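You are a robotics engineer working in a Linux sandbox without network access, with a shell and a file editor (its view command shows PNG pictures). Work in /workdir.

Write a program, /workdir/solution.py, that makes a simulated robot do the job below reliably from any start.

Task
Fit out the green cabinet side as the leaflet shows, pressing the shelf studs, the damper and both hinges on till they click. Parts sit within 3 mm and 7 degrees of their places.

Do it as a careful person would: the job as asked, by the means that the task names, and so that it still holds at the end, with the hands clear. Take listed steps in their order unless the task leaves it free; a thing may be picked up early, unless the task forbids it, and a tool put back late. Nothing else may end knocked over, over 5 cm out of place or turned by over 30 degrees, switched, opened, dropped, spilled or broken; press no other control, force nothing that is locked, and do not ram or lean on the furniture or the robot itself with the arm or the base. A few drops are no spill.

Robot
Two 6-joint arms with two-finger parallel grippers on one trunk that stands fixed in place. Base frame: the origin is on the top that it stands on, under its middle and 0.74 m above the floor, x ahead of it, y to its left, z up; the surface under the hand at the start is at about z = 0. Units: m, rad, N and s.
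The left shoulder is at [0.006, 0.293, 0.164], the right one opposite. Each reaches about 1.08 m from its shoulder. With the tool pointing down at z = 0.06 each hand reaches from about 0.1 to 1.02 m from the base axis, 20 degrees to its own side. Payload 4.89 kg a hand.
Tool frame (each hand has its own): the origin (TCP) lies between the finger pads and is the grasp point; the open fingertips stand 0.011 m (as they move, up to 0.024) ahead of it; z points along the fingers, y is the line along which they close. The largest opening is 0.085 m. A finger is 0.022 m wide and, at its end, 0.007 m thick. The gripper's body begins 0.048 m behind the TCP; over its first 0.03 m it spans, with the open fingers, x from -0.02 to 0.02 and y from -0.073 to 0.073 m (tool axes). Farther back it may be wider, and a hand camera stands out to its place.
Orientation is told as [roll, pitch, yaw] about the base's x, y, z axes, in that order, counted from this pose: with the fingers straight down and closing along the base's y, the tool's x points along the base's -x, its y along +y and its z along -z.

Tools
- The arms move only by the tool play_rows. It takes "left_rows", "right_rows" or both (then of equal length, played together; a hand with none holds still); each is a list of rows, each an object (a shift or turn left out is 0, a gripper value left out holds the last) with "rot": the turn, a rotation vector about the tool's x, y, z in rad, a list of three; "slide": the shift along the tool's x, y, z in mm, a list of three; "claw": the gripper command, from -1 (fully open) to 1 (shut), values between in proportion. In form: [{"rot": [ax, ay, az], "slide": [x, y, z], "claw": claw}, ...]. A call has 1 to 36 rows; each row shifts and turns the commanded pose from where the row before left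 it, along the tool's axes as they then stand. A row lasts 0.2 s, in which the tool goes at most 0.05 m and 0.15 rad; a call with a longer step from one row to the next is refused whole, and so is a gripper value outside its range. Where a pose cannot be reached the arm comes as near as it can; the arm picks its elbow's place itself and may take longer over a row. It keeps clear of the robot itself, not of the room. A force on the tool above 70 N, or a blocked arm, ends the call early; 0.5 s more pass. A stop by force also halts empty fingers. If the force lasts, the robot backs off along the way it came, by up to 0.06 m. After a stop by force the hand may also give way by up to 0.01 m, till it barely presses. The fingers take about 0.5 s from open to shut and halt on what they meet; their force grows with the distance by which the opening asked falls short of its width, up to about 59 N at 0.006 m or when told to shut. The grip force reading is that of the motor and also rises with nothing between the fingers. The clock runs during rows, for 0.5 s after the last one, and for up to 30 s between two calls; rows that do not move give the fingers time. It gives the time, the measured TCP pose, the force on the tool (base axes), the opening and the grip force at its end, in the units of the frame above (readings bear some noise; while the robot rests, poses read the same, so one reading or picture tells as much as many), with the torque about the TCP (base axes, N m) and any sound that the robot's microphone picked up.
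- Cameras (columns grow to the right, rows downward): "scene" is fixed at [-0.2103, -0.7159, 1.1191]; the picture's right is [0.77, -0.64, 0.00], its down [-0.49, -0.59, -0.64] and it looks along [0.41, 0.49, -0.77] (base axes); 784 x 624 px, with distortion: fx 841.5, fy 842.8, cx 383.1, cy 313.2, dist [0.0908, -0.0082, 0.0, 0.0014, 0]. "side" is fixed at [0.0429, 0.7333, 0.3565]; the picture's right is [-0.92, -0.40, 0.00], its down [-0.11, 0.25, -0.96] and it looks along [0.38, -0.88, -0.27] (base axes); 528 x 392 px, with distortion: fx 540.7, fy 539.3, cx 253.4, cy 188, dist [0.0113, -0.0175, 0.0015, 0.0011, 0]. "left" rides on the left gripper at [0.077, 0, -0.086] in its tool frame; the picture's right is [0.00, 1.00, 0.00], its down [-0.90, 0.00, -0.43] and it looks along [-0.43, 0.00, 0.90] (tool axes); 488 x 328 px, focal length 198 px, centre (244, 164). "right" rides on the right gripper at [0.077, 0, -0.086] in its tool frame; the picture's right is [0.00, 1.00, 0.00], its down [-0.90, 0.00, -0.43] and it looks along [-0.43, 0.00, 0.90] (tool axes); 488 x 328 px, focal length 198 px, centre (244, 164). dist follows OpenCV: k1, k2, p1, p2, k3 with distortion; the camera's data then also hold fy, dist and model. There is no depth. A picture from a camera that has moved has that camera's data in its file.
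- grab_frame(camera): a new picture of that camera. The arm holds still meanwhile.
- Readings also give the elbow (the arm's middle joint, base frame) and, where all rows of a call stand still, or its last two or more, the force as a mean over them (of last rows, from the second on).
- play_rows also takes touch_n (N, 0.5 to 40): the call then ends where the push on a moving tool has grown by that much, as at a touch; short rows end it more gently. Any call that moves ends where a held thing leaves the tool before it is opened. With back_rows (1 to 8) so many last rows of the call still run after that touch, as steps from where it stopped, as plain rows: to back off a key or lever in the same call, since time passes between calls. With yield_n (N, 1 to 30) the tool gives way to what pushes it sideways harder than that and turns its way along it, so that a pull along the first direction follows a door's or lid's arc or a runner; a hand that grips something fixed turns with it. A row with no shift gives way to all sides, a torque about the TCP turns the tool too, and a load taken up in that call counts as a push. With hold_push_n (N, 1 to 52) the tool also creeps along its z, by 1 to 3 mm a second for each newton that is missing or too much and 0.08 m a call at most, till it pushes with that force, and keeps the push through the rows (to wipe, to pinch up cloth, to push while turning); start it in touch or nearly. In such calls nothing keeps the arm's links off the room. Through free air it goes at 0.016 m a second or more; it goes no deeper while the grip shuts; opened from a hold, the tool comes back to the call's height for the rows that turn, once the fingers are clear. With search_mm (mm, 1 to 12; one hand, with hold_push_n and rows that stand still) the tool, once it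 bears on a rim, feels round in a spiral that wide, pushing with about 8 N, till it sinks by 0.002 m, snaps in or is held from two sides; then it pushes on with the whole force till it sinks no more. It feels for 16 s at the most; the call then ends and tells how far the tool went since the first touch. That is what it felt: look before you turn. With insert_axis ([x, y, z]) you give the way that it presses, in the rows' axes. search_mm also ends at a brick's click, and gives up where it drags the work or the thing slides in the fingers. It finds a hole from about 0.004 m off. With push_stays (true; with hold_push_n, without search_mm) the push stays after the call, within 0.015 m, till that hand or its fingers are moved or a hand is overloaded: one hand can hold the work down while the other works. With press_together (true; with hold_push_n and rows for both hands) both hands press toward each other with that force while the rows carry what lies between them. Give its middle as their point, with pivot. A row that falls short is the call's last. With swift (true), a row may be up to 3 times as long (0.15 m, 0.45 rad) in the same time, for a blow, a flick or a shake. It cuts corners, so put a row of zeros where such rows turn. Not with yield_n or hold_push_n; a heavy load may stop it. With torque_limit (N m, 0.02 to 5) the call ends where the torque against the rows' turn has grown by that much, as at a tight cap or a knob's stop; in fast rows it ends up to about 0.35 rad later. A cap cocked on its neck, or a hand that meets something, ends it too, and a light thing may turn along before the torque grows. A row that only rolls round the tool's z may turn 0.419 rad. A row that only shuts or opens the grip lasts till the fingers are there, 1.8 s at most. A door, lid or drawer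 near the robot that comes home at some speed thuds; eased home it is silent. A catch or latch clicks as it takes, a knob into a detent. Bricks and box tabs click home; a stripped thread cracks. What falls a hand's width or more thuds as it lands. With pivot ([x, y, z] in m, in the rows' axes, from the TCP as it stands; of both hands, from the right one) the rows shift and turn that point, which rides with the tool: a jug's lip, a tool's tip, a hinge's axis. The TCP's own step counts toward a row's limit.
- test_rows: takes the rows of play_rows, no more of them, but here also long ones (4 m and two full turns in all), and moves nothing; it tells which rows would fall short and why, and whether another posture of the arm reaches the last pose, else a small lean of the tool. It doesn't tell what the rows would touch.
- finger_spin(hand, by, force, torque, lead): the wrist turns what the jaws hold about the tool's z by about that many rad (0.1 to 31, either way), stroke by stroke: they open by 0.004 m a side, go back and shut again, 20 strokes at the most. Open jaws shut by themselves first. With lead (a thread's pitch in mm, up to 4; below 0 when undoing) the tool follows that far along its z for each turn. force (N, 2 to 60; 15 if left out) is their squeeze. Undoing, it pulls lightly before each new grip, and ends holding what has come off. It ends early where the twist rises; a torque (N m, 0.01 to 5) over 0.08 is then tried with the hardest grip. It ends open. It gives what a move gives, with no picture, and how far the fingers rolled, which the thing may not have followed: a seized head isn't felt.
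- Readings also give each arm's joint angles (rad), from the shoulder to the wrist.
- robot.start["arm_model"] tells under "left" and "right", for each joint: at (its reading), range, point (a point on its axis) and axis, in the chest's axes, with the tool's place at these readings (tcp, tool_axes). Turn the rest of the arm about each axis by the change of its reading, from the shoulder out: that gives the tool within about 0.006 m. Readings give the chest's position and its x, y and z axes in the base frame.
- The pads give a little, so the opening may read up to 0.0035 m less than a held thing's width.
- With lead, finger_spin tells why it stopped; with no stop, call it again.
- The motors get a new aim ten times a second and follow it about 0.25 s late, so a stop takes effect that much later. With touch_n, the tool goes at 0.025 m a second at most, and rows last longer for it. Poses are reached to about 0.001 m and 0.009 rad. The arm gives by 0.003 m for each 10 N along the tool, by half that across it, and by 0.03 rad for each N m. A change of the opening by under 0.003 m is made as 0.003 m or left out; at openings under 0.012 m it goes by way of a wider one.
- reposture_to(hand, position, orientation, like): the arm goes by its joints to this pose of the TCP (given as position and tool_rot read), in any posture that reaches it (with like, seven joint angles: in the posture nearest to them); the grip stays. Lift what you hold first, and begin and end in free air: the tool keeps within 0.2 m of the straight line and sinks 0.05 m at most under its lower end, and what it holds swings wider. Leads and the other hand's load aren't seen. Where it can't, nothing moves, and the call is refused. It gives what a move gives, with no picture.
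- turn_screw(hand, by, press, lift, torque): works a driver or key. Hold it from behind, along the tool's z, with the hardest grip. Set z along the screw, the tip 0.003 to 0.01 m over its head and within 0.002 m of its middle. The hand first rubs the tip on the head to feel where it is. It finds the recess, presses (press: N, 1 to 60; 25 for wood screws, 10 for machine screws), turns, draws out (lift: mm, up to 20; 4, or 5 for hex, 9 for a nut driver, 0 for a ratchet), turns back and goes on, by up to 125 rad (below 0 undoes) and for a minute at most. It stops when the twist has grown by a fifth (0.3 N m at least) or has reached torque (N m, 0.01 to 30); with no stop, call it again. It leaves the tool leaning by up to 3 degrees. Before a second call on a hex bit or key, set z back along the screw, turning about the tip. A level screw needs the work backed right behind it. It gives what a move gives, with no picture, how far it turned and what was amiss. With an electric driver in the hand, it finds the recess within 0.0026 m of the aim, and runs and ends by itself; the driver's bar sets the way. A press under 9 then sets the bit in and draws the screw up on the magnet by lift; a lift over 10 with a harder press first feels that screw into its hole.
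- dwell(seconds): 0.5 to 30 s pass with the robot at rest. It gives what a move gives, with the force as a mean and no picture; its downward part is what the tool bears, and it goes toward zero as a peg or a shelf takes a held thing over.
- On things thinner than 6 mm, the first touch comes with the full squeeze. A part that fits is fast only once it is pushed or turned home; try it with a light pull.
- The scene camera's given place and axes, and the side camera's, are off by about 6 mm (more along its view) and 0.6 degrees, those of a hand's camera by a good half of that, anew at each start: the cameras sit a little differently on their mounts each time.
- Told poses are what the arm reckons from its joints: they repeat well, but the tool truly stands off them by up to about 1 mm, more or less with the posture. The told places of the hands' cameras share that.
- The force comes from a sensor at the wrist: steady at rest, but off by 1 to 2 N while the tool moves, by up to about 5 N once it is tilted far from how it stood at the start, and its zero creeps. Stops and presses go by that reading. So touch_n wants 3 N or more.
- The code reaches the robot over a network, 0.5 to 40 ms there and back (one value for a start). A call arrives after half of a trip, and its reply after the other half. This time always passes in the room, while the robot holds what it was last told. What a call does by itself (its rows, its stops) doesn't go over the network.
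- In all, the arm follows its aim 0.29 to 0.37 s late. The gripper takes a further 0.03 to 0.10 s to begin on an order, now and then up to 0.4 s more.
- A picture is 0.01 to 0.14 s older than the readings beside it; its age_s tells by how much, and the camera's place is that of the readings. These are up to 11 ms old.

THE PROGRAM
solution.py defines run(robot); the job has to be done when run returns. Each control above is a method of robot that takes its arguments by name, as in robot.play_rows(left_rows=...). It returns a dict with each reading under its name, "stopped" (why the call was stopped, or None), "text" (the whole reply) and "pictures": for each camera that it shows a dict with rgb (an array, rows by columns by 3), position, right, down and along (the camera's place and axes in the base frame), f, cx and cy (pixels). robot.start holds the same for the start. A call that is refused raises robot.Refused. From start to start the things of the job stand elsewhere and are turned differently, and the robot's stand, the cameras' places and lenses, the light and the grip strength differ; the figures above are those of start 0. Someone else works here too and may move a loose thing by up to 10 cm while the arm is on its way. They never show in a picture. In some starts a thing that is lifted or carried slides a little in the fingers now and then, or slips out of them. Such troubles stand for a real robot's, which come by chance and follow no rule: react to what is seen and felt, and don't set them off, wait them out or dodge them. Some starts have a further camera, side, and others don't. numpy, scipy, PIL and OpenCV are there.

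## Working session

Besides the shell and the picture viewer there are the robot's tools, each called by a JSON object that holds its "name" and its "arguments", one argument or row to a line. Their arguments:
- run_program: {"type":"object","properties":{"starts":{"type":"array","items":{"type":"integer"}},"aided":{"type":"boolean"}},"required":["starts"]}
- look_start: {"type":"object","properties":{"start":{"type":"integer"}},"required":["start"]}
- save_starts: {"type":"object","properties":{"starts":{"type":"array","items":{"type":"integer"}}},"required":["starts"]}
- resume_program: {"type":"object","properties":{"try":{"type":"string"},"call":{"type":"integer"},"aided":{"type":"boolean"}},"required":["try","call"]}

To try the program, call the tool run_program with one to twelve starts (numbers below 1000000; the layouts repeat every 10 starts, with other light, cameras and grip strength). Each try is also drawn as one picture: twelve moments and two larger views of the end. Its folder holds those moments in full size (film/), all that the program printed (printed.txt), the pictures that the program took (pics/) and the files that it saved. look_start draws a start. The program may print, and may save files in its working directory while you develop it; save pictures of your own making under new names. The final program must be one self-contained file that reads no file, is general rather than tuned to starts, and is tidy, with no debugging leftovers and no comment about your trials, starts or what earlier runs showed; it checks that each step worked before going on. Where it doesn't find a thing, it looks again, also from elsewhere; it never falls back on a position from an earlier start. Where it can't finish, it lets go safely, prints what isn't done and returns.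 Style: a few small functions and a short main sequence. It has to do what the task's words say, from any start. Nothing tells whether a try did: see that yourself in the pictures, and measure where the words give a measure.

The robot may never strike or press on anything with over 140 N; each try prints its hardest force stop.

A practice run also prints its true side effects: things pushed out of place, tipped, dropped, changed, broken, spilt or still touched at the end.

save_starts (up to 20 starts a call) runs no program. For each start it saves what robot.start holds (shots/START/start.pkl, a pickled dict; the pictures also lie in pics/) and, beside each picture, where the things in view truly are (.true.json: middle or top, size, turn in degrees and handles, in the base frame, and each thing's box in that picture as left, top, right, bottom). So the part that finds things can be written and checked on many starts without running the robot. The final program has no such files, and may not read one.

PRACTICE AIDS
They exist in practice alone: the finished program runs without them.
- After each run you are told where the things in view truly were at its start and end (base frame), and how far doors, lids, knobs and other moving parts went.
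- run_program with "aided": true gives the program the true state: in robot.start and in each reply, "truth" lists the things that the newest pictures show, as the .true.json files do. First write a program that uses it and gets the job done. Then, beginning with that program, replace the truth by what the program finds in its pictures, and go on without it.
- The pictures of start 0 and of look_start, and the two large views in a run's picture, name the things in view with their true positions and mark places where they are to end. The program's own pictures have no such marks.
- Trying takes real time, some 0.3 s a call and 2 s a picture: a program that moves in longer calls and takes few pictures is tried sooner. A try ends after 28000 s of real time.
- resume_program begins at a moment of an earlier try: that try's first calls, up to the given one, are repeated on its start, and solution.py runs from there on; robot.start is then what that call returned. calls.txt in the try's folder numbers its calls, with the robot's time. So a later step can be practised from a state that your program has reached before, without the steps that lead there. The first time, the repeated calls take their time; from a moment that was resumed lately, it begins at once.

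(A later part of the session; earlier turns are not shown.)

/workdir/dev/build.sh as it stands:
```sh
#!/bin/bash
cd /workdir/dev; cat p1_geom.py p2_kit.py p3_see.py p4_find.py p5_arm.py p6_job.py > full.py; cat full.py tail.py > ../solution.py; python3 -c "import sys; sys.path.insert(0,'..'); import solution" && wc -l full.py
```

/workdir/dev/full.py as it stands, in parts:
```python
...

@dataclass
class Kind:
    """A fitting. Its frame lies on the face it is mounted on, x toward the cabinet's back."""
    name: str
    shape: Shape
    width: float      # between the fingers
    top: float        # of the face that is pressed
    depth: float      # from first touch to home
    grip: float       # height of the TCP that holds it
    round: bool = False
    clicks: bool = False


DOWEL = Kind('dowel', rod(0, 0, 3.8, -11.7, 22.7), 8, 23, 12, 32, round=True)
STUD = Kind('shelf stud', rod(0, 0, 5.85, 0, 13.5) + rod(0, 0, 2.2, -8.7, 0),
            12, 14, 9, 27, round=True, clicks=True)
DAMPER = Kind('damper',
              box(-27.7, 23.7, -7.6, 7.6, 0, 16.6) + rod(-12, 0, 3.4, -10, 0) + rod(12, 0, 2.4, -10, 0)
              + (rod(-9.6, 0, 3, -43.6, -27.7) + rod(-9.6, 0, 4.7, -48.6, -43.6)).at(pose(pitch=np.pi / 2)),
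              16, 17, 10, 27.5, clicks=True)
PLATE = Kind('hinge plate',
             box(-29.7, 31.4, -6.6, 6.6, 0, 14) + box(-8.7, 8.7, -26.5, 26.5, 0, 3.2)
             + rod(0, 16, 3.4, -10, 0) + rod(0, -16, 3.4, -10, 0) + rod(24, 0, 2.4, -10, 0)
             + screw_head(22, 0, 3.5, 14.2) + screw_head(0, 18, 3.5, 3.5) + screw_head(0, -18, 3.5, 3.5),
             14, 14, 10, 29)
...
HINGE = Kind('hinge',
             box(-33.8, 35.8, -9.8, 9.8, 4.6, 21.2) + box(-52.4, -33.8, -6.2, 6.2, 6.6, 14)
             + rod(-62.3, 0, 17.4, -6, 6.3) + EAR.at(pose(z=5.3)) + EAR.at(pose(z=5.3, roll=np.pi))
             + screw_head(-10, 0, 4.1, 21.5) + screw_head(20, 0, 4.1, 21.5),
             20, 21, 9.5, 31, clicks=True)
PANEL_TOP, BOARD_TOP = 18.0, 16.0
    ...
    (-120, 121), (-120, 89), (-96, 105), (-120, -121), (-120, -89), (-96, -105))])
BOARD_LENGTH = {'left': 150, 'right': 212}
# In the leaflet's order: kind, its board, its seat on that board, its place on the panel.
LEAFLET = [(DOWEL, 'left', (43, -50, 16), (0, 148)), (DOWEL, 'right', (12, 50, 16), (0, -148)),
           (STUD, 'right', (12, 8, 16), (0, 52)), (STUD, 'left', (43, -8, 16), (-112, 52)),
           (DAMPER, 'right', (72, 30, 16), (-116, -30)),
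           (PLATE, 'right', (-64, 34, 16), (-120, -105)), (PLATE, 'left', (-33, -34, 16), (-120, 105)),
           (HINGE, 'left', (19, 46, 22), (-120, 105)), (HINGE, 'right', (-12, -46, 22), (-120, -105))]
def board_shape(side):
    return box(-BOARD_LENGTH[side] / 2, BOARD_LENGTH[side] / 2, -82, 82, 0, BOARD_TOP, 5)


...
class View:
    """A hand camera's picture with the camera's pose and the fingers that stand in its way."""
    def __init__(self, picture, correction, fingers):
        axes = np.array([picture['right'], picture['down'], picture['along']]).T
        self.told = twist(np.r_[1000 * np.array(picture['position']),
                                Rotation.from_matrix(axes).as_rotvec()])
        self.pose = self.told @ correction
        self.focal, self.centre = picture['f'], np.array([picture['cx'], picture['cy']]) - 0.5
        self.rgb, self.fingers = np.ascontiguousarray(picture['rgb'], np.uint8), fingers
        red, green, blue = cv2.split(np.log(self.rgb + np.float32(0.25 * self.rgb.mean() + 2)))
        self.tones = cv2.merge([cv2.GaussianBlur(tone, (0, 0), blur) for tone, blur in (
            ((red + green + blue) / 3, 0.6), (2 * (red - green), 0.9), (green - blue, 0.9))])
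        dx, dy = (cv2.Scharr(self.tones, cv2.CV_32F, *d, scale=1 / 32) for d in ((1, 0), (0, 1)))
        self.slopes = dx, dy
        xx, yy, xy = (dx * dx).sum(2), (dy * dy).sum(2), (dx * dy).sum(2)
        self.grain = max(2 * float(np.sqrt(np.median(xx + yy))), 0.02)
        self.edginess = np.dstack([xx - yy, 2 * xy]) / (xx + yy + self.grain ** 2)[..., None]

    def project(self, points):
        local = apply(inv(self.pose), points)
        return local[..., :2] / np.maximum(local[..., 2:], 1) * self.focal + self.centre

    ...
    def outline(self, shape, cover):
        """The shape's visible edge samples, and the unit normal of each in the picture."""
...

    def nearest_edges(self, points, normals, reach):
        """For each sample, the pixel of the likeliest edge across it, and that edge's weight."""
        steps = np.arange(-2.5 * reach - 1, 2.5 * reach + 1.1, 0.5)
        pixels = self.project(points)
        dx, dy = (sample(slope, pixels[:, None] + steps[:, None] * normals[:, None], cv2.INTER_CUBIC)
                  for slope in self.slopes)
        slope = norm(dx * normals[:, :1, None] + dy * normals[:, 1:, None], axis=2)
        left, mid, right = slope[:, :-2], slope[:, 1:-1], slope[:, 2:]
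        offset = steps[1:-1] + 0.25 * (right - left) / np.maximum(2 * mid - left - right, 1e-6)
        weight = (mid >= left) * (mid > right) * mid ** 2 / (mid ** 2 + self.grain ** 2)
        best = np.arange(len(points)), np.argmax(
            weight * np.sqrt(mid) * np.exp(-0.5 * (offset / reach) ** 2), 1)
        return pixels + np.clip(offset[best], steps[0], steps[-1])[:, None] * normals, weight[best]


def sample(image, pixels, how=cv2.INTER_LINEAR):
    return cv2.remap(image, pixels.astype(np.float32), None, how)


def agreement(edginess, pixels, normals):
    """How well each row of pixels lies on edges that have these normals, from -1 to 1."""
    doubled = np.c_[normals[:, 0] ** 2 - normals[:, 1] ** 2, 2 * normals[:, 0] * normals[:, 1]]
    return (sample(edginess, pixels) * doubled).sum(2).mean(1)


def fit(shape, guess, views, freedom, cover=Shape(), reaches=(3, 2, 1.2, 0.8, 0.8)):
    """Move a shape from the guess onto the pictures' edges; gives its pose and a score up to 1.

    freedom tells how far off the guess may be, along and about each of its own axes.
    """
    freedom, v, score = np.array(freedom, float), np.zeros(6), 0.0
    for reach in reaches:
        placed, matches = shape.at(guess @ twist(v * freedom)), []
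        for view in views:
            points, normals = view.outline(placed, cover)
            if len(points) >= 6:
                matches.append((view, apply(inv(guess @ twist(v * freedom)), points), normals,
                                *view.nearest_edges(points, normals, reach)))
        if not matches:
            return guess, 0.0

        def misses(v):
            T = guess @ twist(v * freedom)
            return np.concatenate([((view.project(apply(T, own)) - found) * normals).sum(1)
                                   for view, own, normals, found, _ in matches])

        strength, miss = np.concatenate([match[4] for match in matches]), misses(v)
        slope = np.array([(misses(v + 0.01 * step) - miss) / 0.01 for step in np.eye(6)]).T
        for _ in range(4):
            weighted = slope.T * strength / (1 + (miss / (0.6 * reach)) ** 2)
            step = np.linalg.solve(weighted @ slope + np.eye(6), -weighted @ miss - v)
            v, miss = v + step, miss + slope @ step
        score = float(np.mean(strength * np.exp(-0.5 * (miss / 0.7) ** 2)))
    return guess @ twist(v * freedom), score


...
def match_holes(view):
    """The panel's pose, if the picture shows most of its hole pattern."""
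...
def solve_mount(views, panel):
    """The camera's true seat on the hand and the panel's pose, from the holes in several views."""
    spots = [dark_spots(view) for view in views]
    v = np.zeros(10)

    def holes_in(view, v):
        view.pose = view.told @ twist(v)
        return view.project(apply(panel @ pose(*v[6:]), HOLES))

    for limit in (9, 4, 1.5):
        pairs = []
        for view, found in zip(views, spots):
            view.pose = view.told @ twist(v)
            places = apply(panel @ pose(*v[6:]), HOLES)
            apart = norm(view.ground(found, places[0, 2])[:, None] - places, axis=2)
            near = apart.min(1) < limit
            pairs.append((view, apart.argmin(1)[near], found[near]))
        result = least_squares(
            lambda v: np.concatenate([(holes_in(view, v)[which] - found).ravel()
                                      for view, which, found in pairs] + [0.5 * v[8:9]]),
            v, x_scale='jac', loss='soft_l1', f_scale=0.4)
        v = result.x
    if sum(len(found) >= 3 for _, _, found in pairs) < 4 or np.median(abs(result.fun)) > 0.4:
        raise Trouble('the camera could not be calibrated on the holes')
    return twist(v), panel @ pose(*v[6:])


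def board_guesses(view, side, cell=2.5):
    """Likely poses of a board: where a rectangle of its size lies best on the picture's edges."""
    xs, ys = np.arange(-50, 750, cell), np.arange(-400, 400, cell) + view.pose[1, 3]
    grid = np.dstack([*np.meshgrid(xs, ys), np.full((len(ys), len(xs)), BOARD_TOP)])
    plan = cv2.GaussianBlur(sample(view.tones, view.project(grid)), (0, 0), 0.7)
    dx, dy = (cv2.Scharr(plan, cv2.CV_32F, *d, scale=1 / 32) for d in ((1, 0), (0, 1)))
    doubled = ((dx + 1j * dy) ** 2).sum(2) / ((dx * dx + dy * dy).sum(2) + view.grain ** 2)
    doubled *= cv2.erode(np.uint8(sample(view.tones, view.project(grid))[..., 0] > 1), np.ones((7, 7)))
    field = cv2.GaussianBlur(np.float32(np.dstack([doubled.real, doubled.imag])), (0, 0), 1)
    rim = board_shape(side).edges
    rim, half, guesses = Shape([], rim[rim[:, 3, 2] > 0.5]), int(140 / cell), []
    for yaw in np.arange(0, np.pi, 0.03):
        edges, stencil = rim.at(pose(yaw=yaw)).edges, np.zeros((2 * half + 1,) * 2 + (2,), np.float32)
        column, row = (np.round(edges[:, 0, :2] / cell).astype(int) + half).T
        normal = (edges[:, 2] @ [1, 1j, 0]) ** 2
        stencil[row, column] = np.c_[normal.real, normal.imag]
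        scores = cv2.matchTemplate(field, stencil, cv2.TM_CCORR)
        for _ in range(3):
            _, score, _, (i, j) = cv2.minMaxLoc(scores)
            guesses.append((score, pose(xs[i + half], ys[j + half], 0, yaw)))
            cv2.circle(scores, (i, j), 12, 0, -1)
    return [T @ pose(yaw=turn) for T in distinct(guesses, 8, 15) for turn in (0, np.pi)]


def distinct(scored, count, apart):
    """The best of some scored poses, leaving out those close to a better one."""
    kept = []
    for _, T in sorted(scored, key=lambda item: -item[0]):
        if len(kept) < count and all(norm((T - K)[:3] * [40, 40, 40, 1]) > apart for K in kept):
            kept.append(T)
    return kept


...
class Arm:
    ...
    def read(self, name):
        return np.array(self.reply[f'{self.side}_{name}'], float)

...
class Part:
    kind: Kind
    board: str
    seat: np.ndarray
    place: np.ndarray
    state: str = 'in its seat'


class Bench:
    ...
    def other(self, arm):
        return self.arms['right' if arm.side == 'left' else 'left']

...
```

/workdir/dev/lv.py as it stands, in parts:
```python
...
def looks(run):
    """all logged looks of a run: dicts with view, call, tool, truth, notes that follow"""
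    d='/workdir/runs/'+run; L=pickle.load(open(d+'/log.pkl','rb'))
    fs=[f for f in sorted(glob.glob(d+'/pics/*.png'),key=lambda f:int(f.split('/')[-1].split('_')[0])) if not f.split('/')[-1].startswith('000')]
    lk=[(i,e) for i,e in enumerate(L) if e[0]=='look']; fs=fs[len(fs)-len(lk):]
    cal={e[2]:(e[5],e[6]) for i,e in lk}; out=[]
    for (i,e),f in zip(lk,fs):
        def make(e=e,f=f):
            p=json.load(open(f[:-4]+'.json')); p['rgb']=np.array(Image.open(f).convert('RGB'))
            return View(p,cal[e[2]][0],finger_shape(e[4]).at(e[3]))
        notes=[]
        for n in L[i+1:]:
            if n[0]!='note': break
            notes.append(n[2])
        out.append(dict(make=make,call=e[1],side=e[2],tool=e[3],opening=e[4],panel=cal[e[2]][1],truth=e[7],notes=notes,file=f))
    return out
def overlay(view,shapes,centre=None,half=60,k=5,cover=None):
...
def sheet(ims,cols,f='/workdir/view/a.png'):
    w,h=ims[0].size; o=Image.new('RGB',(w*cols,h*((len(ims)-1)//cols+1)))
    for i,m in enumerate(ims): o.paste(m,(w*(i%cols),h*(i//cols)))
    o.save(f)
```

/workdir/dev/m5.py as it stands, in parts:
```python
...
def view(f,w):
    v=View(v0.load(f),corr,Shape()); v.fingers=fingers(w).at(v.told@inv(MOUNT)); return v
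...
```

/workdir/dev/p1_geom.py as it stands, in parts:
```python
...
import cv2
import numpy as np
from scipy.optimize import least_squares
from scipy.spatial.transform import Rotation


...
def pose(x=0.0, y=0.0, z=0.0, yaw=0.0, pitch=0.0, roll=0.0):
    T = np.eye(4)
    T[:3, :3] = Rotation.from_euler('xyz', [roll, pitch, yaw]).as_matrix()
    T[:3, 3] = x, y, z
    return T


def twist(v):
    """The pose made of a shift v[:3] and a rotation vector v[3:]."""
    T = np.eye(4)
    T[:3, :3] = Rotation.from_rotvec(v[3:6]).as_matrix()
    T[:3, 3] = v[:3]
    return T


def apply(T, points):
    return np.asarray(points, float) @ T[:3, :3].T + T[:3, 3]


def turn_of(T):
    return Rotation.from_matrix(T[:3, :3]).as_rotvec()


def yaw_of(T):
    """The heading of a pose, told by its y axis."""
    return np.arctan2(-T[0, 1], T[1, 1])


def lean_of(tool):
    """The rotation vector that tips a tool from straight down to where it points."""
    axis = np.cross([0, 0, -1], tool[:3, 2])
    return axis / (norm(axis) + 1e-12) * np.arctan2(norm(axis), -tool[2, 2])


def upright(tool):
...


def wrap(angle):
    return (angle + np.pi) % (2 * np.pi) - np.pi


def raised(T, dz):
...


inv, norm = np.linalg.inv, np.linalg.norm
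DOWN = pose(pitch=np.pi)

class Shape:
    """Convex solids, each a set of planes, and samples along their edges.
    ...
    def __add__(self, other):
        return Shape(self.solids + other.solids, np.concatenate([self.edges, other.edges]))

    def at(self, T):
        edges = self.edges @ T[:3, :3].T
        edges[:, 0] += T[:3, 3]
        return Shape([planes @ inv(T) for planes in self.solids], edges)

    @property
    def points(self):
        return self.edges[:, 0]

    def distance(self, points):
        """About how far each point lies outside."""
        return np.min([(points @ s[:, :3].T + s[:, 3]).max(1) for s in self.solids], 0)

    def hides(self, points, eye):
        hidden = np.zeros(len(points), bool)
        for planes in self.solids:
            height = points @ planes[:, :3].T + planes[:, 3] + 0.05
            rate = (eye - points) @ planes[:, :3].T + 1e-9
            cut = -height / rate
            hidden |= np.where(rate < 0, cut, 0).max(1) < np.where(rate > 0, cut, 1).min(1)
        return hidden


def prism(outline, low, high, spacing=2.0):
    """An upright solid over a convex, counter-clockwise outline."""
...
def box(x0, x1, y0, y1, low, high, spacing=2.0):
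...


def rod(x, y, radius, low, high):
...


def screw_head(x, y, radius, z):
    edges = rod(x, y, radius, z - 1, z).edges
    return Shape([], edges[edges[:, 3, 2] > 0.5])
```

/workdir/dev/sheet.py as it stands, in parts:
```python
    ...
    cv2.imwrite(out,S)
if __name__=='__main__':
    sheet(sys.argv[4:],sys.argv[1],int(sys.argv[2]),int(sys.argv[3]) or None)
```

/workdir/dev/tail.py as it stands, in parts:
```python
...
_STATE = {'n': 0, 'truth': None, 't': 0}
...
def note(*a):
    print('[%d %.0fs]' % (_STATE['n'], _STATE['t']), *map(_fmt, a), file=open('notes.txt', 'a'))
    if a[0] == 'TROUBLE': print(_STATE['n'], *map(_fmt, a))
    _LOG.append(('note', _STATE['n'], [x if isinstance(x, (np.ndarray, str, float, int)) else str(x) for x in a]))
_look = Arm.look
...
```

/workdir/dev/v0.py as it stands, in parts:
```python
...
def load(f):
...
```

```bash
cd /workdir; cp dev/full.py dev/full_v2.py; python3 - <<'E'
p='dev/p1_geom.py'; s=open(p).read()
a=s.index('def screw_head')
s=s[:a]+'''def rim(shape, facing=1):
    """Only the edges round a shape's upper or lower face: a screw head, a hollow."""
    return Shape([], shape.edges[shape.edges[:, 3, 2] * facing > 0.5])


'''
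s=s.replace('''    def distance(self, points):
        """About how far each point lies outside."""
        return np.min([(points @ s[:, :3].T + s[:, 3]).max(1) for s in self.solids], 0)
''','''    @property
    def middle(self):
        return (self.points.min(0) + self.points.max(0)) / 2

    def distance(self, points):
        """About how far the nearest of these points lies outside."""
        return min((points @ planes[:, :3].T + planes[:, 3]).max(-1).min() for planes in self.solids)

    def gap(self, other):
        return min(self.distance(other.points), other.distance(self.points))
''')
open(p,'w').write(s)
p='dev/p2_kit.py'; s=open(p).read()
s=s.replace("screw_head(22, 0, 3.5, 14.2) + screw_head(0, 18, 3.5, 3.5) + screw_head(0, -18, 3.5, 3.5)","rim(rod(22, 0, 3.5, 0, 14.2) + rod(0, 18, 3.5, 0, 3.5) + rod(0, -18, 3.5, 0, 3.5))")
s=s.replace("+ screw_head(-10, 0, 4.1, 21.5) + screw_head(20, 0, 4.1, 21.5),","+ rim(rod(-10, 0, 4.1, 20, 21.5) + rod(20, 0, 4.1, 20, 21.5))\n             + rim(box(-31, 33, -7.2, 7.2, 4.5, 14), -1),")
s=s.replace("BOARD_LENGTH = {","""TABLE = Shape([np.array([[0, 0, 1.0, 0]])], box(0, 1, 0, 1, -1, 0).edges)
PANEL = (box(-156, 34, -169.5, 169.5, -18, 0, 4)
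         + box(-96, -26, 166, 194, -18, 4, 4) + box(-96, -26, -194, -166, -18, 4, 4))
RIDGE = box(-26, 30, -6, 6, -6, 14, 4)      # on which a hinge waits
BOARD_LENGTH = {""")
open(p,'w').write(s)
p='dev/p3_see.py'; s=open(p).read()
a=s.index('def agreement'); b=s.index('def fit(')
s=s[:a]+'''def scan(view, shape, poses, shifts):
    """Shift each pose to where the shape's outline lies best on the picture's edges, and score it."""
    scored = []
    for T in poses:
        points, normals = (values[::3] for values in view.outline(shape.at(T), Shape()))
        if len(points) >= 5:
            moves = view.project(points.mean(0) + shifts) - view.project(points.mean(0))
            doubled = np.c_[normals[:, 0] ** 2 - normals[:, 1] ** 2, 2 * normals[:, 0] * normals[:, 1]]
            found = sample(view.edginess, view.project(points) + moves[:, None])
            scores = found.reshape(len(shifts), -1) @ doubled.ravel() / np.sqrt(len(points))
            scored.append((pose(*shifts[scores.argmax()]) @ T, scores.max()))
    return scored


def grid(*ranges):
    return np.array(np.meshgrid(*ranges), float).reshape(len(ranges), -1).T


'''+s[b:]
s=s.replace("""        self.edginess = np.dstack([xx - yy, 2 * xy]) / (xx + yy + self.grain ** 2)[..., None]
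""","""        self.edginess = cv2.GaussianBlur(
            np.dstack([xx - yy, 2 * xy]) / (xx + yy + 4 * self.grain ** 2)[..., None], (0, 0), 0.8)
""")
open(p,'w').write(s)
p='dev/p4_find.py'; s=open(p).read()
s=s.replace("guesses.append((score, pose(xs[i + half], ys[j + half], 0, yaw)))","guesses.append((pose(xs[i + half], ys[j + half], 0, yaw), score))")
s=s.replace("for _, T in sorted(scored, key=lambda item: -item[0]):","for T, _ in sorted(scored, key=lambda item: -item[1]):")
s=s.rstrip()+'''


def best(scored):
    return max(scored, key=lambda item: item[1], default=(None, 0.0))


def fit_loose(kind, guess, views, scene):
    """Fit a part that lies anyhow; it scores nothing where something else is known to be."""
    middle = pose(*kind.shape.middle)
    T, score = fit(kind.shape.at(inv(middle)), guess @ middle, views,
                   [5, 5, 5, 0.15, 0.15, 0.15 * (not kind.round)], reaches=(4, 3, 2, 1.2, 0.8))
    T = T @ inv(middle)
    return T, score * (scene.distance(apply(T, [0, 0, 0.8 * kind.top])) > 0)


def loose_guesses(kind, views, centre, scene):
    """Likely poses of a part that has fallen somewhere near a point."""
    poses = []
    for yaw, roll in grid(np.arange(0, 2 * np.pi, np.pi / 20), kind.rests):
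        turned = pose(yaw=yaw, roll=np.radians(roll)) @ pose(*-kind.shape.middle)
        lying = raised(turned, PANEL_TOP / 2 - kind.shape.at(turned).points[:, 2].min())
        poses += [pose(*centre + tile) @ lying for tile in grid(*[range(-120, 121, 80)] * 2)]
    rough = scan(views[0], kind.shape, poses, grid(*[range(-42, 43, 2)] * 2, [0]))
    return distinct([fit_loose(kind, T, views, scene) for T in distinct(rough, 50, 15)], 6, 15)


'''
open(p,'w').write(s)
E
dev/build.sh; cat > dev/t2.py <<'E'
from lv import *
import time
for k,r in ((DOWEL,(0,90)),(STUD,(0,105,180)),(DAMPER,(0,90,180,270)),(PLATE,(0,180)),(HINGE,(0,180))): k.rests=r
STUD.rests=(0,80,180)
def scene_of(states,boards,panel,skip):
    s=TABLE+PANEL.at(panel)
    for side in boards: s=s+board_shape(side).at(boards[side])
    for i,((kind,side,seat,place),st) in enumerate(zip(LEAFLET,states)):
        if kind is HINGE: s=s+RIDGE.at(boards[side]@pose(*seat))
        if st=='in its seat': s=s+kind.shape.at(boards[side]@pose(*seat))
        if st=='set': s=s+kind.shape.at(panel@pose(*place))
    return s
def err(kind,T,t):
    d=apply(T,kind.shape.middle)-1000*np.array(t['centre']); tilt=np.degrees(np.arccos(np.clip(T[2,2],-1,1)))
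    yaw=np.degrees(wrap(np.arctan2(-T[1,1],-T[0,1])-np.radians(t['yaw'])))*(not kind.round)
    return d,tilt-t['tilt'],yaw
def cases(pat='013*'):
    for d in sorted(glob.glob('/workdir/runs/'+pat)):
        K=looks(d.split('/')[-1])
        for i in range(9):
            S=[k for k in K if k['notes'] and k['notes'][0][0]=='survey' and k['notes'][0][1]==i]
            C=[k for k in K if k['notes'] and k['notes'][0][0]=='close' and k['notes'][0][1]==i]
            if len(S)<2 or S[1]['notes'][1][0]!='rest': continue
            n=S[0]['notes'][0]
            yield d[-2:],LEAFLET[i][0],S,C,n[2][:2,3],scene_of(eval(n[3]),dict(left=n[4],right=n[5]),S[0]['panel'],i),eval(S[1]['notes'][1][1])
if __name__=='__main__':
    out={}
    for j,(r,kind,S,C,centre,scene,t) in enumerate(cases()):
        t0=time.time(); V=[k['make']() for k in S]; G=loose_guesses(kind,V,centre,scene); out[j]=G
        E=[err(kind,T,t) for T in G]; ok=[norm(e[0])<7 and abs(e[1])<20 and abs(e[2])<15 for e in E]
        sc=[fit_loose(kind,T,V,scene)[1] for T in G]; far=max([s for s,e in zip(sc,E) if norm(e[0])>20]+[0])
        print(r,kind.name[-5:],t['tilt'],'rank',ok.index(True) if any(ok) else 'NONE near=%d'%min(norm(e[0]) for e in E),'%.2f far %.2f'%(sc[ok.index(True)] if any(ok) else sc[0],far),end=' | ' if j%3<2 else '\n')
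    print(time.time()-t0); pickle.dump(out,open('g.pkl','wb'))
E
cd dev; time python3 t2.py
```

```text
787 full.py
40 amper 90 rank NONE near=3 0.68 far 0.58 | 40 plate 0 rank 0 0.73 far 0.35 | 40 plate 180 rank 0 0.71 far 0.00
40 hinge 7 rank 0 0.77 far 0.47 | 40 hinge 7 rank 0 0.75 far 0.71 | 42 amper 90 rank NONE near=1 0.84 far 0.85
42 plate 0 rank 0 0.78 far 0.00 | 42 plate 0 rank NONE near=284 0.36 far 0.36 | 42 hinge 35 rank 0 0.71 far 0.54
42 hinge 0 rank 0 0.79 far 0.32 | 43 amper 0 rank 0 0.76 far 0.64 | 43 plate 21 rank 0 0.76 far 0.44
43 plate 180 rank 0 0.70 far 0.34 | 43 hinge 179 rank 0 0.80 far 0.53 | 43 hinge 7 rank 0 0.80 far 0.47
44 amper 90 rank NONE near=2 0.71 far 0.39 | 44 plate 0 rank 0 0.79 far 0.39 | 44 plate 166 rank NONE near=27 0.54 far 0.54
46 dowel 90 rank 2 0.82 far 0.98 | 46 dowel 90 rank 0 0.68 far 0.64 | 46  stud 90 rank 0 0.73 far 0.39
46  stud 0 rank 0 0.86 far 0.00 | 46 amper 90 rank 0 0.68 far 0.65 | 46 plate 180 rank 0 0.68 far 0.40
46 plate 180 rank NONE near=277 0.74 far 0.74 | 46 hinge 180 rank 0 0.71 far 0.56 | 46 hinge 0 rank 0 0.71 far 0.62
47 amper 0 rank NONE near=82 0.36 far 0.36 | 47 plate 10 rank 0 0.72 far 0.00 | 47 plate 163 rank 0 0.60 far 0.51
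47 hinge 0 rank 0 0.68 far 0.42 | 47 hinge 0 rank 0 0.65 far 0.39 | 48 amper 90 rank NONE near=0 0.80 far 0.54
48 plate 12 rank 0 0.75 far 0.44 | 48 plate 15 rank 0 0.69 far 0.33 | 48 hinge 19 rank 1 0.74 far 0.69
48 hinge 0 rank 0 0.80 far 0.47 | 49 dowel 0 rank NONE near=178 0.69 far 0.69 | 49 dowel 90 rank NONE near=55 0.60 far 0.60
49  stud 0 rank 0 0.75 far 0.00 | 49  stud 90 rank NONE near=222 0.52 far 0.52 | 49 amper 0 rank 0 0.66 far 0.59
49 plate 0 rank 0 0.81 far 0.00 | 49 plate 0 rank 0 0.76 far 0.39 | 49 hinge 7 rank 0 0.74 far 0.42
49 hinge 0 rank 0 0.83 far 0.48 | 7.388168096542358
real	4m24.615s
user	5m45.304s
sys	0m7.884s
```

```bash
cd /workdir; cat >> dev/p4_find.py <<'E'
def refine_loose(kind, guess, views, scene):
    """The best fit from near a guess, also with the part turned end for end or on another face."""
    middle, chance = pose(*kind.shape.middle), np.random.default_rng(0)
    turns = [pose(yaw=yaw, roll=np.radians(roll)) for yaw, roll in grid((0, np.pi), kind.rests)]
    found = guess, 0.0
    for size, starts in ((1.0, 8 * turns), (0.3, 3 * turns)):
        jolts = chance.normal(size=(len(starts), 6)) * size * [3, 3, 3, 0.15, 0.15, 0.1]
        found = best([found] + [fit_loose(kind, found[0] @ middle @ twist(jolt) @ turn @ inv(middle),
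                                          views, scene) for jolt, turn in zip(jolts, starts)])
    return found


E
dev/build.sh; cat > dev/t3.py <<'E'
from t2 import *
G=pickle.load(open('g.pkl','rb')); ims=[]
for j,(r,kind,S,C,centre,scene,t) in enumerate(cases()):
    E=[norm(err(kind,T,t)[0]) for T in G[j]]; c=1000*np.array(t['centre'])
    if min(E)>20:
        print('\nMISS',r,kind.name,(c[:2]-centre).round()); v=S[0]['make']()
        if abs(c[:2]-centre).max()<160: ims.append(overlay(v,[kind.shape.at(T) for T in G[j][:1]],c,50,3))
        continue
    if len(C)<3: continue
    t0=time.time(); V=[k['make']() for k in C]; T,s=refine_loose(kind,G[j][[e<20 for e in E].index(True)],V,scene); e=err(kind,T,t)
    F=T@pose(*kind.shape.middle)@pose(yaw=np.pi)@pose(*-kind.shape.middle)
    print(r,kind.name[-5:],t['tilt'],'%.2f/%.2f'%(s,fit_loose(kind,F,V,scene)[1]),'%.1f %.1f %.1f'%tuple(e[0]),'t%.0f y%.0f'%e[1:],end=' | ')
    if kind.round or kind is DAMPER and t['tilt'] or t['tilt']==179: ims.append(overlay(V[1],[kind.shape.at(T)],c,50,3))
print(time.time()-t0); sheet(ims,5)
E
cd dev; python3 t3.py
```

```text
799 full.py
40 amper 90 0.66/0.32 -2.0 -4.8 -6.1 t-88 y-135 | 40 plate 0 0.80/0.66 -1.1 0.3 -0.5 t1 y-0 | 40 plate 180 0.77/0.63 -0.5 -1.7 -0.0 t-2 y0 | 40 hinge 7 0.74/0.27 0.1 -1.0 -0.0 t0 y0 | 40 hinge 7 0.69/0.27 -1.2 -0.5 -0.5 t0 y0 | 42 amper 90 0.73/0.36 0.3 -0.8 -0.4 t-0 y128 | 42 plate 0 0.81/0.67 -0.1 -1.4 0.6 t1 y0 | 
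MISS 42 hinge plate [-176.  121.]
42 hinge 35 0.75/0.30 0.5 -0.4 -0.3 t-1 y-0 | 42 hinge 0 0.75/0.29 -0.1 -0.2 -0.2 t0 y-1 | 43 amper 0 0.75/0.38 0.9 0.3 -0.5 t1 y0 | 43 plate 21 0.76/0.65 -0.2 0.1 0.7 t-0 y0 | 43 plate 180 0.69/0.57 -0.5 0.8 0.9 t-3 y-0 | 43 hinge 179 0.78/0.31 0.4 0.1 0.7 t-1 y-0 | 43 hinge 7 0.78/0.30 0.3 0.2 0.1 t0 y0 | 44 amper 90 0.63/0.34 0.0 -0.7 -0.1 t0 y77 | 44 plate 0 0.78/0.64 -0.5 0.5 -0.3 t1 y-0 | 
MISS 44 hinge plate [ 19. 179.]
46 dowel 90 0.76/0.76 0.3 -0.0 0.8 t1 y0 | 46 dowel 90 0.70/0.70 0.3 -0.4 -0.2 t1 y0 | 46  stud 90 0.75/0.75 0.6 -0.3 -0.2 t-1 y0 | 46  stud 0 0.82/0.80 1.0 0.3 0.2 t4 y-0 | 46 amper 90 0.66/0.37 0.2 0.1 0.1 t2 y134 | 
MISS 46 hinge plate [ -74. -296.]
46 hinge 180 0.68/0.24 0.5 -0.4 -0.4 t-0 y-1 | 46 hinge 0 0.65/0.25 -0.1 -0.2 -0.2 t1 y-0 | 
MISS 47 damper [ 42. -67.]
47 plate 10 0.73/0.60 -0.7 0.6 0.3 t0 y0 | 47 plate 163 0.55/0.45 -0.5 0.4 0.4 t2 y0 | 47 hinge 0 0.59/0.23 0.1 0.1 -0.1 t0 y0 | 47 hinge 0 0.61/0.25 0.2 -0.0 -0.3 t0 y0 | 48 amper 90 0.77/0.41 0.0 -0.1 0.4 t1 y154 | 48 plate 12 0.78/0.63 0.2 -0.7 0.2 t-0 y-1 | 48 hinge 19 0.72/0.32 1.6 -1.0 0.5 t-0 y0 | 48 hinge 0 0.78/0.29 -0.2 -0.5 0.1 t0 y0 | 
MISS 49 dowel [ 27. 134.]

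MISS 49 dowel [-67. -60.]
49  stud 0 0.86/0.86 0.0 0.3 -0.4 t5 y0 | 
MISS 49 shelf stud [35. 72.]
49 amper 0 0.69/0.32 -0.7 0.3 -0.9 t1 y-1 | 49 plate 0 0.78/0.65 -0.8 1.6 -0.3 t1 y0 | 49 plate 0 0.76/0.63 -0.9 1.7 -0.3 t1 y0 | 49 hinge 7 0.74/0.27 -0.7 1.1 -0.1 t0 y0 | 49 hinge 0 0.76/0.24 -0.6 0.3 -0.8 t0 y0 | 1.8981781005859375
```

View /workdir/view/a.png

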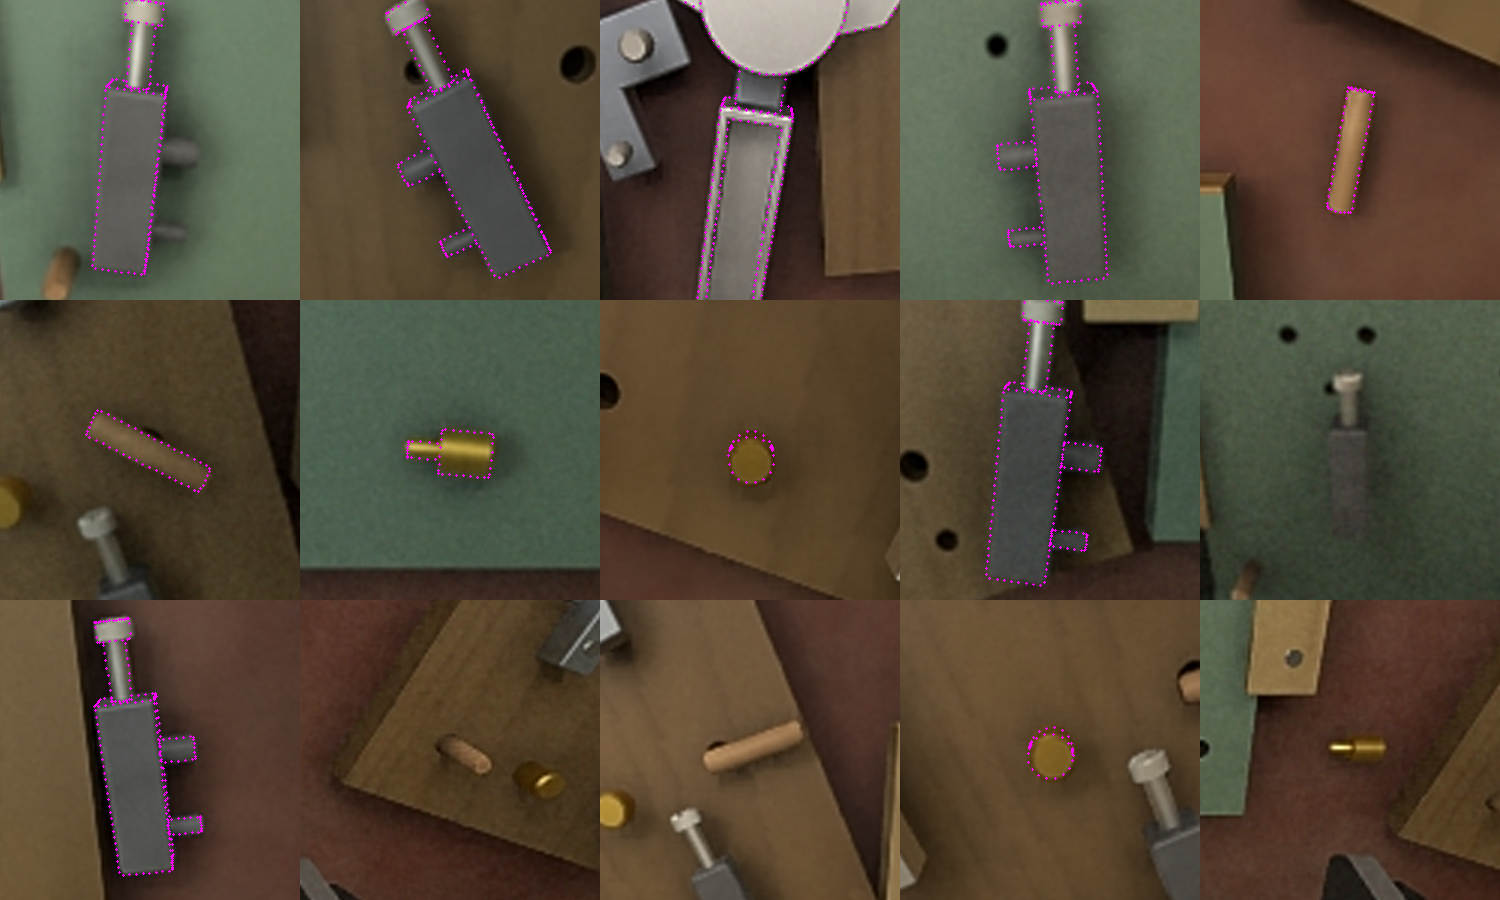

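```bash
cd /workdir; cat > dev/p2_kit.py <<'E'
# ---------------------------------------------------------------- the kit

class Trouble(Exception):
    """A step did not work."""


def fingertip(opening):
    """How far the fingertips stand ahead of the TCP."""
    return 23.7 - 12.7 * (opening / 85) ** 3


FINGER = box(-11, 11, 0, 7.5, -38, 0, 4) + box(-8, 8, 7, 15, -40, -6, 6) + box(-19, 19, 1, 34, -90, -38, 12)
SLACK = 9.0     # by which the fingers open wider than a part


def finger_shape(opening):
    one = FINGER.at(pose(0, opening / 2, fingertip(opening)))
    return one + one.at(pose(yaw=np.pi))


@dataclass
class Hold:
    """A way to hold a part: the tool's pose in the part's frame, and the width between the fingers."""
    tool: np.ndarray
    width: float

    @property
    def from_above(self):
        return self.tool[2, 2] < -0.7


def holds(width, xs, y, zs, roll=0, pitch=0):
    """Holds with the fingertips at these points, the hand either way round; angles in degrees."""
    return [Hold(pose(x, y, z, 0, *np.radians([pitch, roll])) @ pose(z=fingertip(width), yaw=turn) @ DOWN, width)
            for z in zs for x in xs for turn in (0, np.pi)]


@dataclass
class Kind:
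    """A fitting. Its frame lies on the face it is mounted on, x toward the cabinet's back."""
    name: str
    shape: Shape
    holds: list       # the best first
    rests: tuple      # rolls at which it can lie, in degrees
    top: float        # height of the face that is pressed
    depth: float      # from first touch to home
    round: bool = False
    clicks: bool = False


DOWEL = Kind('dowel', rod(0, 0, 3.8, -11.7, 22.7),
             holds(8, [0], 0, [8.3]) + holds(8, [-2.8], 0, [-11], pitch=90),
             rests=(0, 90), top=23, depth=12, round=True)
STUD = Kind('shelf stud', rod(0, 0, 5.85, 0, 13.5) + rod(0, 0, 2.2, -8.7, 0),
            holds(12, [0], 0, [3.3, 7.5]) + holds(12, [-3.5], 0, [-6.5], pitch=90) + holds(12, [0], 0, [4.5], 180),
            rests=(0, 90, 180), top=14, depth=9, round=True, clicks=True)
PLUNGER = (rod(-9.6, 0, 3, -43.6, -27.7) + rod(-9.6, 0, 4.7, -48.6, -43.6)).at(pose(pitch=np.pi / 2))
DAMPER = Kind('damper',
              box(-27.7, 23.7, -7.6, 7.6, 0, 16.6) + PLUNGER + rod(-12, 0, 3.4, -10, 0) + rod(12, 0, 2.4, -10, 0),
              holds(16, [0, 12, -15], 0, [3.8, 8]) + holds(17, [-29], 4, [8.3], 90)
              + holds(17, [-29], -4, [8.3], -90) + holds(16, [-25], 0, [12], 180),
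              rests=(0, 90, 180, 270), top=17, depth=10, clicks=True)
PLATE = Kind('hinge plate',
             box(-29.7, 31.4, -6.6, 6.6, 0, 14) + box(-8.7, 8.7, -26.5, 26.5, 0, 3.2)
             + rod(0, 16, 3.4, -10, 0) + rod(0, -16, 3.4, -10, 0) + rod(24, 0, 2.4, -10, 0)
             + rim(rod(22, 0, 3.5, 0, 14.2) + rod(0, 18, 3.5, 0, 3.5) + rod(0, -18, 3.5, 0, 3.5)),
             holds(14, [0, 8, -8, 21, -21], 0, [5.3, 8.5]) + holds(14, [24, -24], 0, [11, 7], 180),
             rests=(0, 180), top=14, depth=10)
EAR = prism([(-68.8, 15), (-55.3, 15), (-59.8, 28.5), (-66.6, 31.7), (-72.6, 29)], -0.75, 0.75)
HINGE = Kind('hinge',
             box(-33.8, 35.8, -9.8, 9.8, 4.6, 21.2) + box(-52.4, -33.8, -6.2, 6.2, 6.6, 14)
             + rod(-62.3, 0, 17.4, -6, 6.3) + EAR.at(pose(z=5.3)) + EAR.at(pose(z=5.3, roll=np.pi))
             + rim(rod(-10, 0, 4.1, 20, 21.5) + rod(20, 0, 4.1, 20, 21.5))
             + rim(box(-31, 33, -7.2, 7.2, 4.5, 14), -1),
             holds(20, [-17, 0, 20], 0, [7.3, 12]) + holds(20, [20, -22], 0, [17, 12], 180),
             rests=(0, 180), top=21, depth=9.5, clicks=True)

PANEL_TOP, BOARD_TOP = 18.0, 16.0
TABLE = box(-2000, 2000, -2000, 2000, -100, 0, 4000)
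PANEL = (box(-156, 34, -169.5, 169.5, -PANEL_TOP, 0, 4)
         + box(-96, -26, 166, 194, -PANEL_TOP, 4, 4) + box(-96, -26, -194, -166, -PANEL_TOP, 4, 4))
HOLES = np.array([(x, y, 0.0) for x, y in (
    (0, 148), (0, -148), (0, 52), (-112, 52), (-128, -30), (-104, -30),
    (-120, 121), (-120, 89), (-96, 105), (-120, -121), (-120, -89), (-96, -105))])
BOARDS = {'left': box(-75, 75, -82, 82, 0, BOARD_TOP, 5), 'right': box(-106, 106, -82, 82, 0, BOARD_TOP, 5)}
RIDGE = box(-26, 30, -6, 6, -6, 14, 4)      # on which a hinge waits
# In the leaflet's order: kind, its board, its seat on that board, its place on the panel.
LEAFLET = [(DOWEL, 'left', (43, -50, 16), (0, 148)), (DOWEL, 'right', (12, 50, 16), (0, -148)),
           (STUD, 'right', (12, 8, 16), (0, 52)), (STUD, 'left', (43, -8, 16), (-112, 52)),
           (DAMPER, 'right', (72, 30, 16), (-116, -30)),
           (PLATE, 'right', (-64, 34, 16), (-120, -105)), (PLATE, 'left', (-33, -34, 16), (-120, 105)),
           (HINGE, 'left', (19, 46, 22), (-120, 105)), (HINGE, 'right', (-12, -46, 22), (-120, -105))]


E
python3 - <<'E'
p='dev/p3_see.py'; s=open(p).read()
s=s.replace('''def sample(image''','''@dataclass
class Match:
    """A pose, the share of the outline that lies on edges there, and the evidence for it in all."""
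    pose: np.ndarray
    score: float = 0.0
    evidence: float = -np.inf


def best(matches):
    return max(matches, key=lambda match: match.evidence)


def distinct(matches, count):
    """The best matches, leaving out those close to a better one."""
    kept = []
    for match in sorted(matches, key=lambda match: -match.evidence):
        if len(kept) < count and all(apart(match.pose, other.pose) > 15 for other in kept):
            kept.append(match)
    return kept


def sample(image''')
s=s.replace('''def grid(*ranges):
    return np.array(np.meshgrid(*ranges), float).reshape(len(ranges), -1).T


''','')
s=s.replace("    scored = []\n","    matches = []\n").replace("    return scored\n","    return matches\n")
s=s.replace('''            scores = found.reshape(len(shifts), -1) @ doubled.ravel() / np.sqrt(len(points))
            scored.append((pose(*shifts[scores.argmax()]) @ T, scores.max()))
''','''            scores = found.reshape(len(shifts), -1) @ doubled.ravel() / len(points)
            score = scores.max()
            matches.append(Match(pose(*shifts[scores.argmax()]) @ T, score, score * np.sqrt(len(points))))
''')
s=s.replace(" on the picture's edges, and score it."," on the picture's edges.")
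s=s.replace("onto the pictures' edges; gives its pose and a score up to 1.","onto the pictures' edges.")
s=s.replace("freedom, v, score = np.array(freedom, float), np.zeros(6), 0.0","freedom, v = np.array(freedom, float), np.zeros(6)")
a=s.index('def fit(')
s=s[:a]+s[a:].replace("matches","pairs").replace("match[4] for match in","pair[4] for pair in").replace("return guess, 0.0","return Match(guess)").replace('''        score = float(np.mean(strength * np.exp(-0.5 * (miss / 0.7) ** 2)))
    return guess @ twist(v * freedom), score
''','''    hits = strength * np.exp(-0.5 * (miss / 0.7) ** 2)
    return Match(guess @ twist(v * freedom), hits.mean(), (hits - 0.3).sum())
''')
s=s.replace('''    def nearest_edges''','''    def overlook(self, shape):
        """Keep the edges of known things out of later scans."""
        for column, row in np.round(self.project(self.outline(shape, Shape())[0])):
            cv2.circle(self.edginess, (int(column), int(row)), 3, (0, 0), -1)

    def nearest_edges''')
open(p,'w').write(s)
p='dev/p1_geom.py'; s=open(p).read()
s=s.replace('''inv, norm = np.linalg.inv, np.linalg.norm
''','''def at_least(T, z):
    return raised(T, max(0, z - T[2, 3]))


def apart(A, B):
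    """About how far the points of a small thing move between two poses."""
    return norm((A - B)[:3] * [25, 25, 25, 1])


def grid(*ranges):
    return np.array(np.meshgrid(*ranges), float).reshape(len(ranges), -1).T


''').replace('''import Rotation
''','''import Rotation
''').replace("import numpy as np\n","import numpy as np\nfrom numpy.linalg import inv, norm\n")
open(p,'w').write(s)
p='dev/p4_find.py'; s=open(p).read()
s=s.replace("apart = norm(view.ground","misses = norm(view.ground").replace("apart.min(1)","misses.min(1)").replace("apart.argmin(1)","misses.argmin(1)")
s=s[:s.index('def board_guesses')]+'''def match_board(view, board, stock, centre):
    """The likeliest pose of a board with its parts near a point."""
    poses = [pose(*centre + (x, y), 0, yaw) for x, y, yaw in grid(*[range(-160, 161, 80)] * 2, np.arange(0, np.pi, 0.04))]
    rough = distinct(scan(view, board, poses, TILE), 12)
    return best([Match(pose())] + [fit(board + stock, match.pose @ pose(yaw=turn), [view], FLAT)
                                   for match in rough for turn in (0, np.pi)])


def match_held(view, kind, guess, tool):
    """The pose of a part that may have slid or turned between the fingers."""
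    pads = tool @ pose(z=18)
    shape = kind.shape.at(inv(pads) @ guess)
    sideways, turn = (1, 0.1) if kind.round else (5, 0.8)
    poses = [pads @ pose(pitch=pitch) for pitch in np.arange(-turn, turn + 0.01, 0.05)]
    shifts = grid(range(-sideways, sideways + 1), [0], range(-4, 11)) @ tool[:3, :3].T
    rough = sorted(scan(view, shape, poses, shifts), key=lambda match: match.evidence)[-8:]
    found = best(fit(shape, T, [view], [0.3 * sideways, 0.5, 2, 0, 0.06 * turn, 0.005], reaches=(2, 1.2, 0.8))
                 for T in [pads] + [match.pose for match in rough])
    return Match(found.pose @ inv(pads) @ guess, found.score)


def fit_loose(kind, guess, views, slabs, scene):
    """Fit a part that lies anyhow, but not where something else is known to be."""
    middle = pose(*kind.shape.middle)
    found = fit(kind.shape.at(inv(middle)), guess @ middle, views,
                [5, 5, 5, 0.15, 0.15, 0.15 * (not kind.round)], slabs, (4, 3, 2, 1.2, 0.8))
    found.pose = found.pose @ inv(middle)
    taken = scene.distance(apply(found.pose, [0, 0, 0.8 * kind.top])) < 0
    resting = abs(scene.gap(kind.shape.at(found.pose))) < 5 or found.pose[2, 2] > 0.9
    return found if resting and not taken else Match(found.pose)


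def loose_guesses(kind, centre, views, slabs, scene):
    """Likely poses of a part that has fallen near a point."""
    poses = []
    for yaw, roll in grid(np.arange(0, 2 * np.pi, np.pi / 20), np.radians(kind.rests)):
        turned = pose(yaw=yaw, roll=roll) @ pose(*-kind.shape.middle)
        lying = raised(turned, PANEL_TOP / 2 - kind.shape.at(turned).points[:, 2].min())
        poses += [pose(*centre + tile) @ lying for tile in grid(*[range(-120, 121, 80)] * 2)]
    views[0].overlook(scene)
    rough = [match for match in scan(views[0], kind.shape, poses, TILE) if match.pose[0, 3] < FARTHEST + 70]
    return distinct([fit_loose(kind, match.pose, views, slabs, scene) for match in distinct(rough, 60)], 3)


def match_loose(kind, guess, views, slabs, scene):
    """The best fit from near a guess, also with the part turned end for end or on another face."""
    middle, chance = pose(*kind.shape.middle), np.random.default_rng(0)
    turns = [pose(yaw=yaw, roll=roll) for yaw, roll in grid((0, np.pi), np.radians(kind.rests))]
    found = Match(guess)
    for size, starts in ((1.0, 8 * turns), (0.3, 3 * turns)):
        jolts = chance.normal(size=(len(starts), 6)) * size * [3, 3, 3, 0.15, 0.15, 0.1]
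        guesses = [found.pose @ middle @ twist(jolt) @ turn @ inv(middle) for jolt, turn in zip(jolts, starts)]
        found = best([found] + [fit_loose(kind, T, views, slabs, scene) for T in guesses])
    return found


'''
s='''# ---------------------------------------------------------------- finding things

FLAT = [5, 5, 0, 0, 0, 0.1]                 # freedom of a thing that lies flat
TILE = grid(*[range(-42, 43, 2)] * 2, [0])  # shifts over which an outline hardly changes
FARTHEST = 440.0                            # that a hand goes to look: the leaflet stands beyond


'''+s
open(p,'w').write(s)
E
cat > dev/p5_arm.py <<'E'
# ---------------------------------------------------------------- arms

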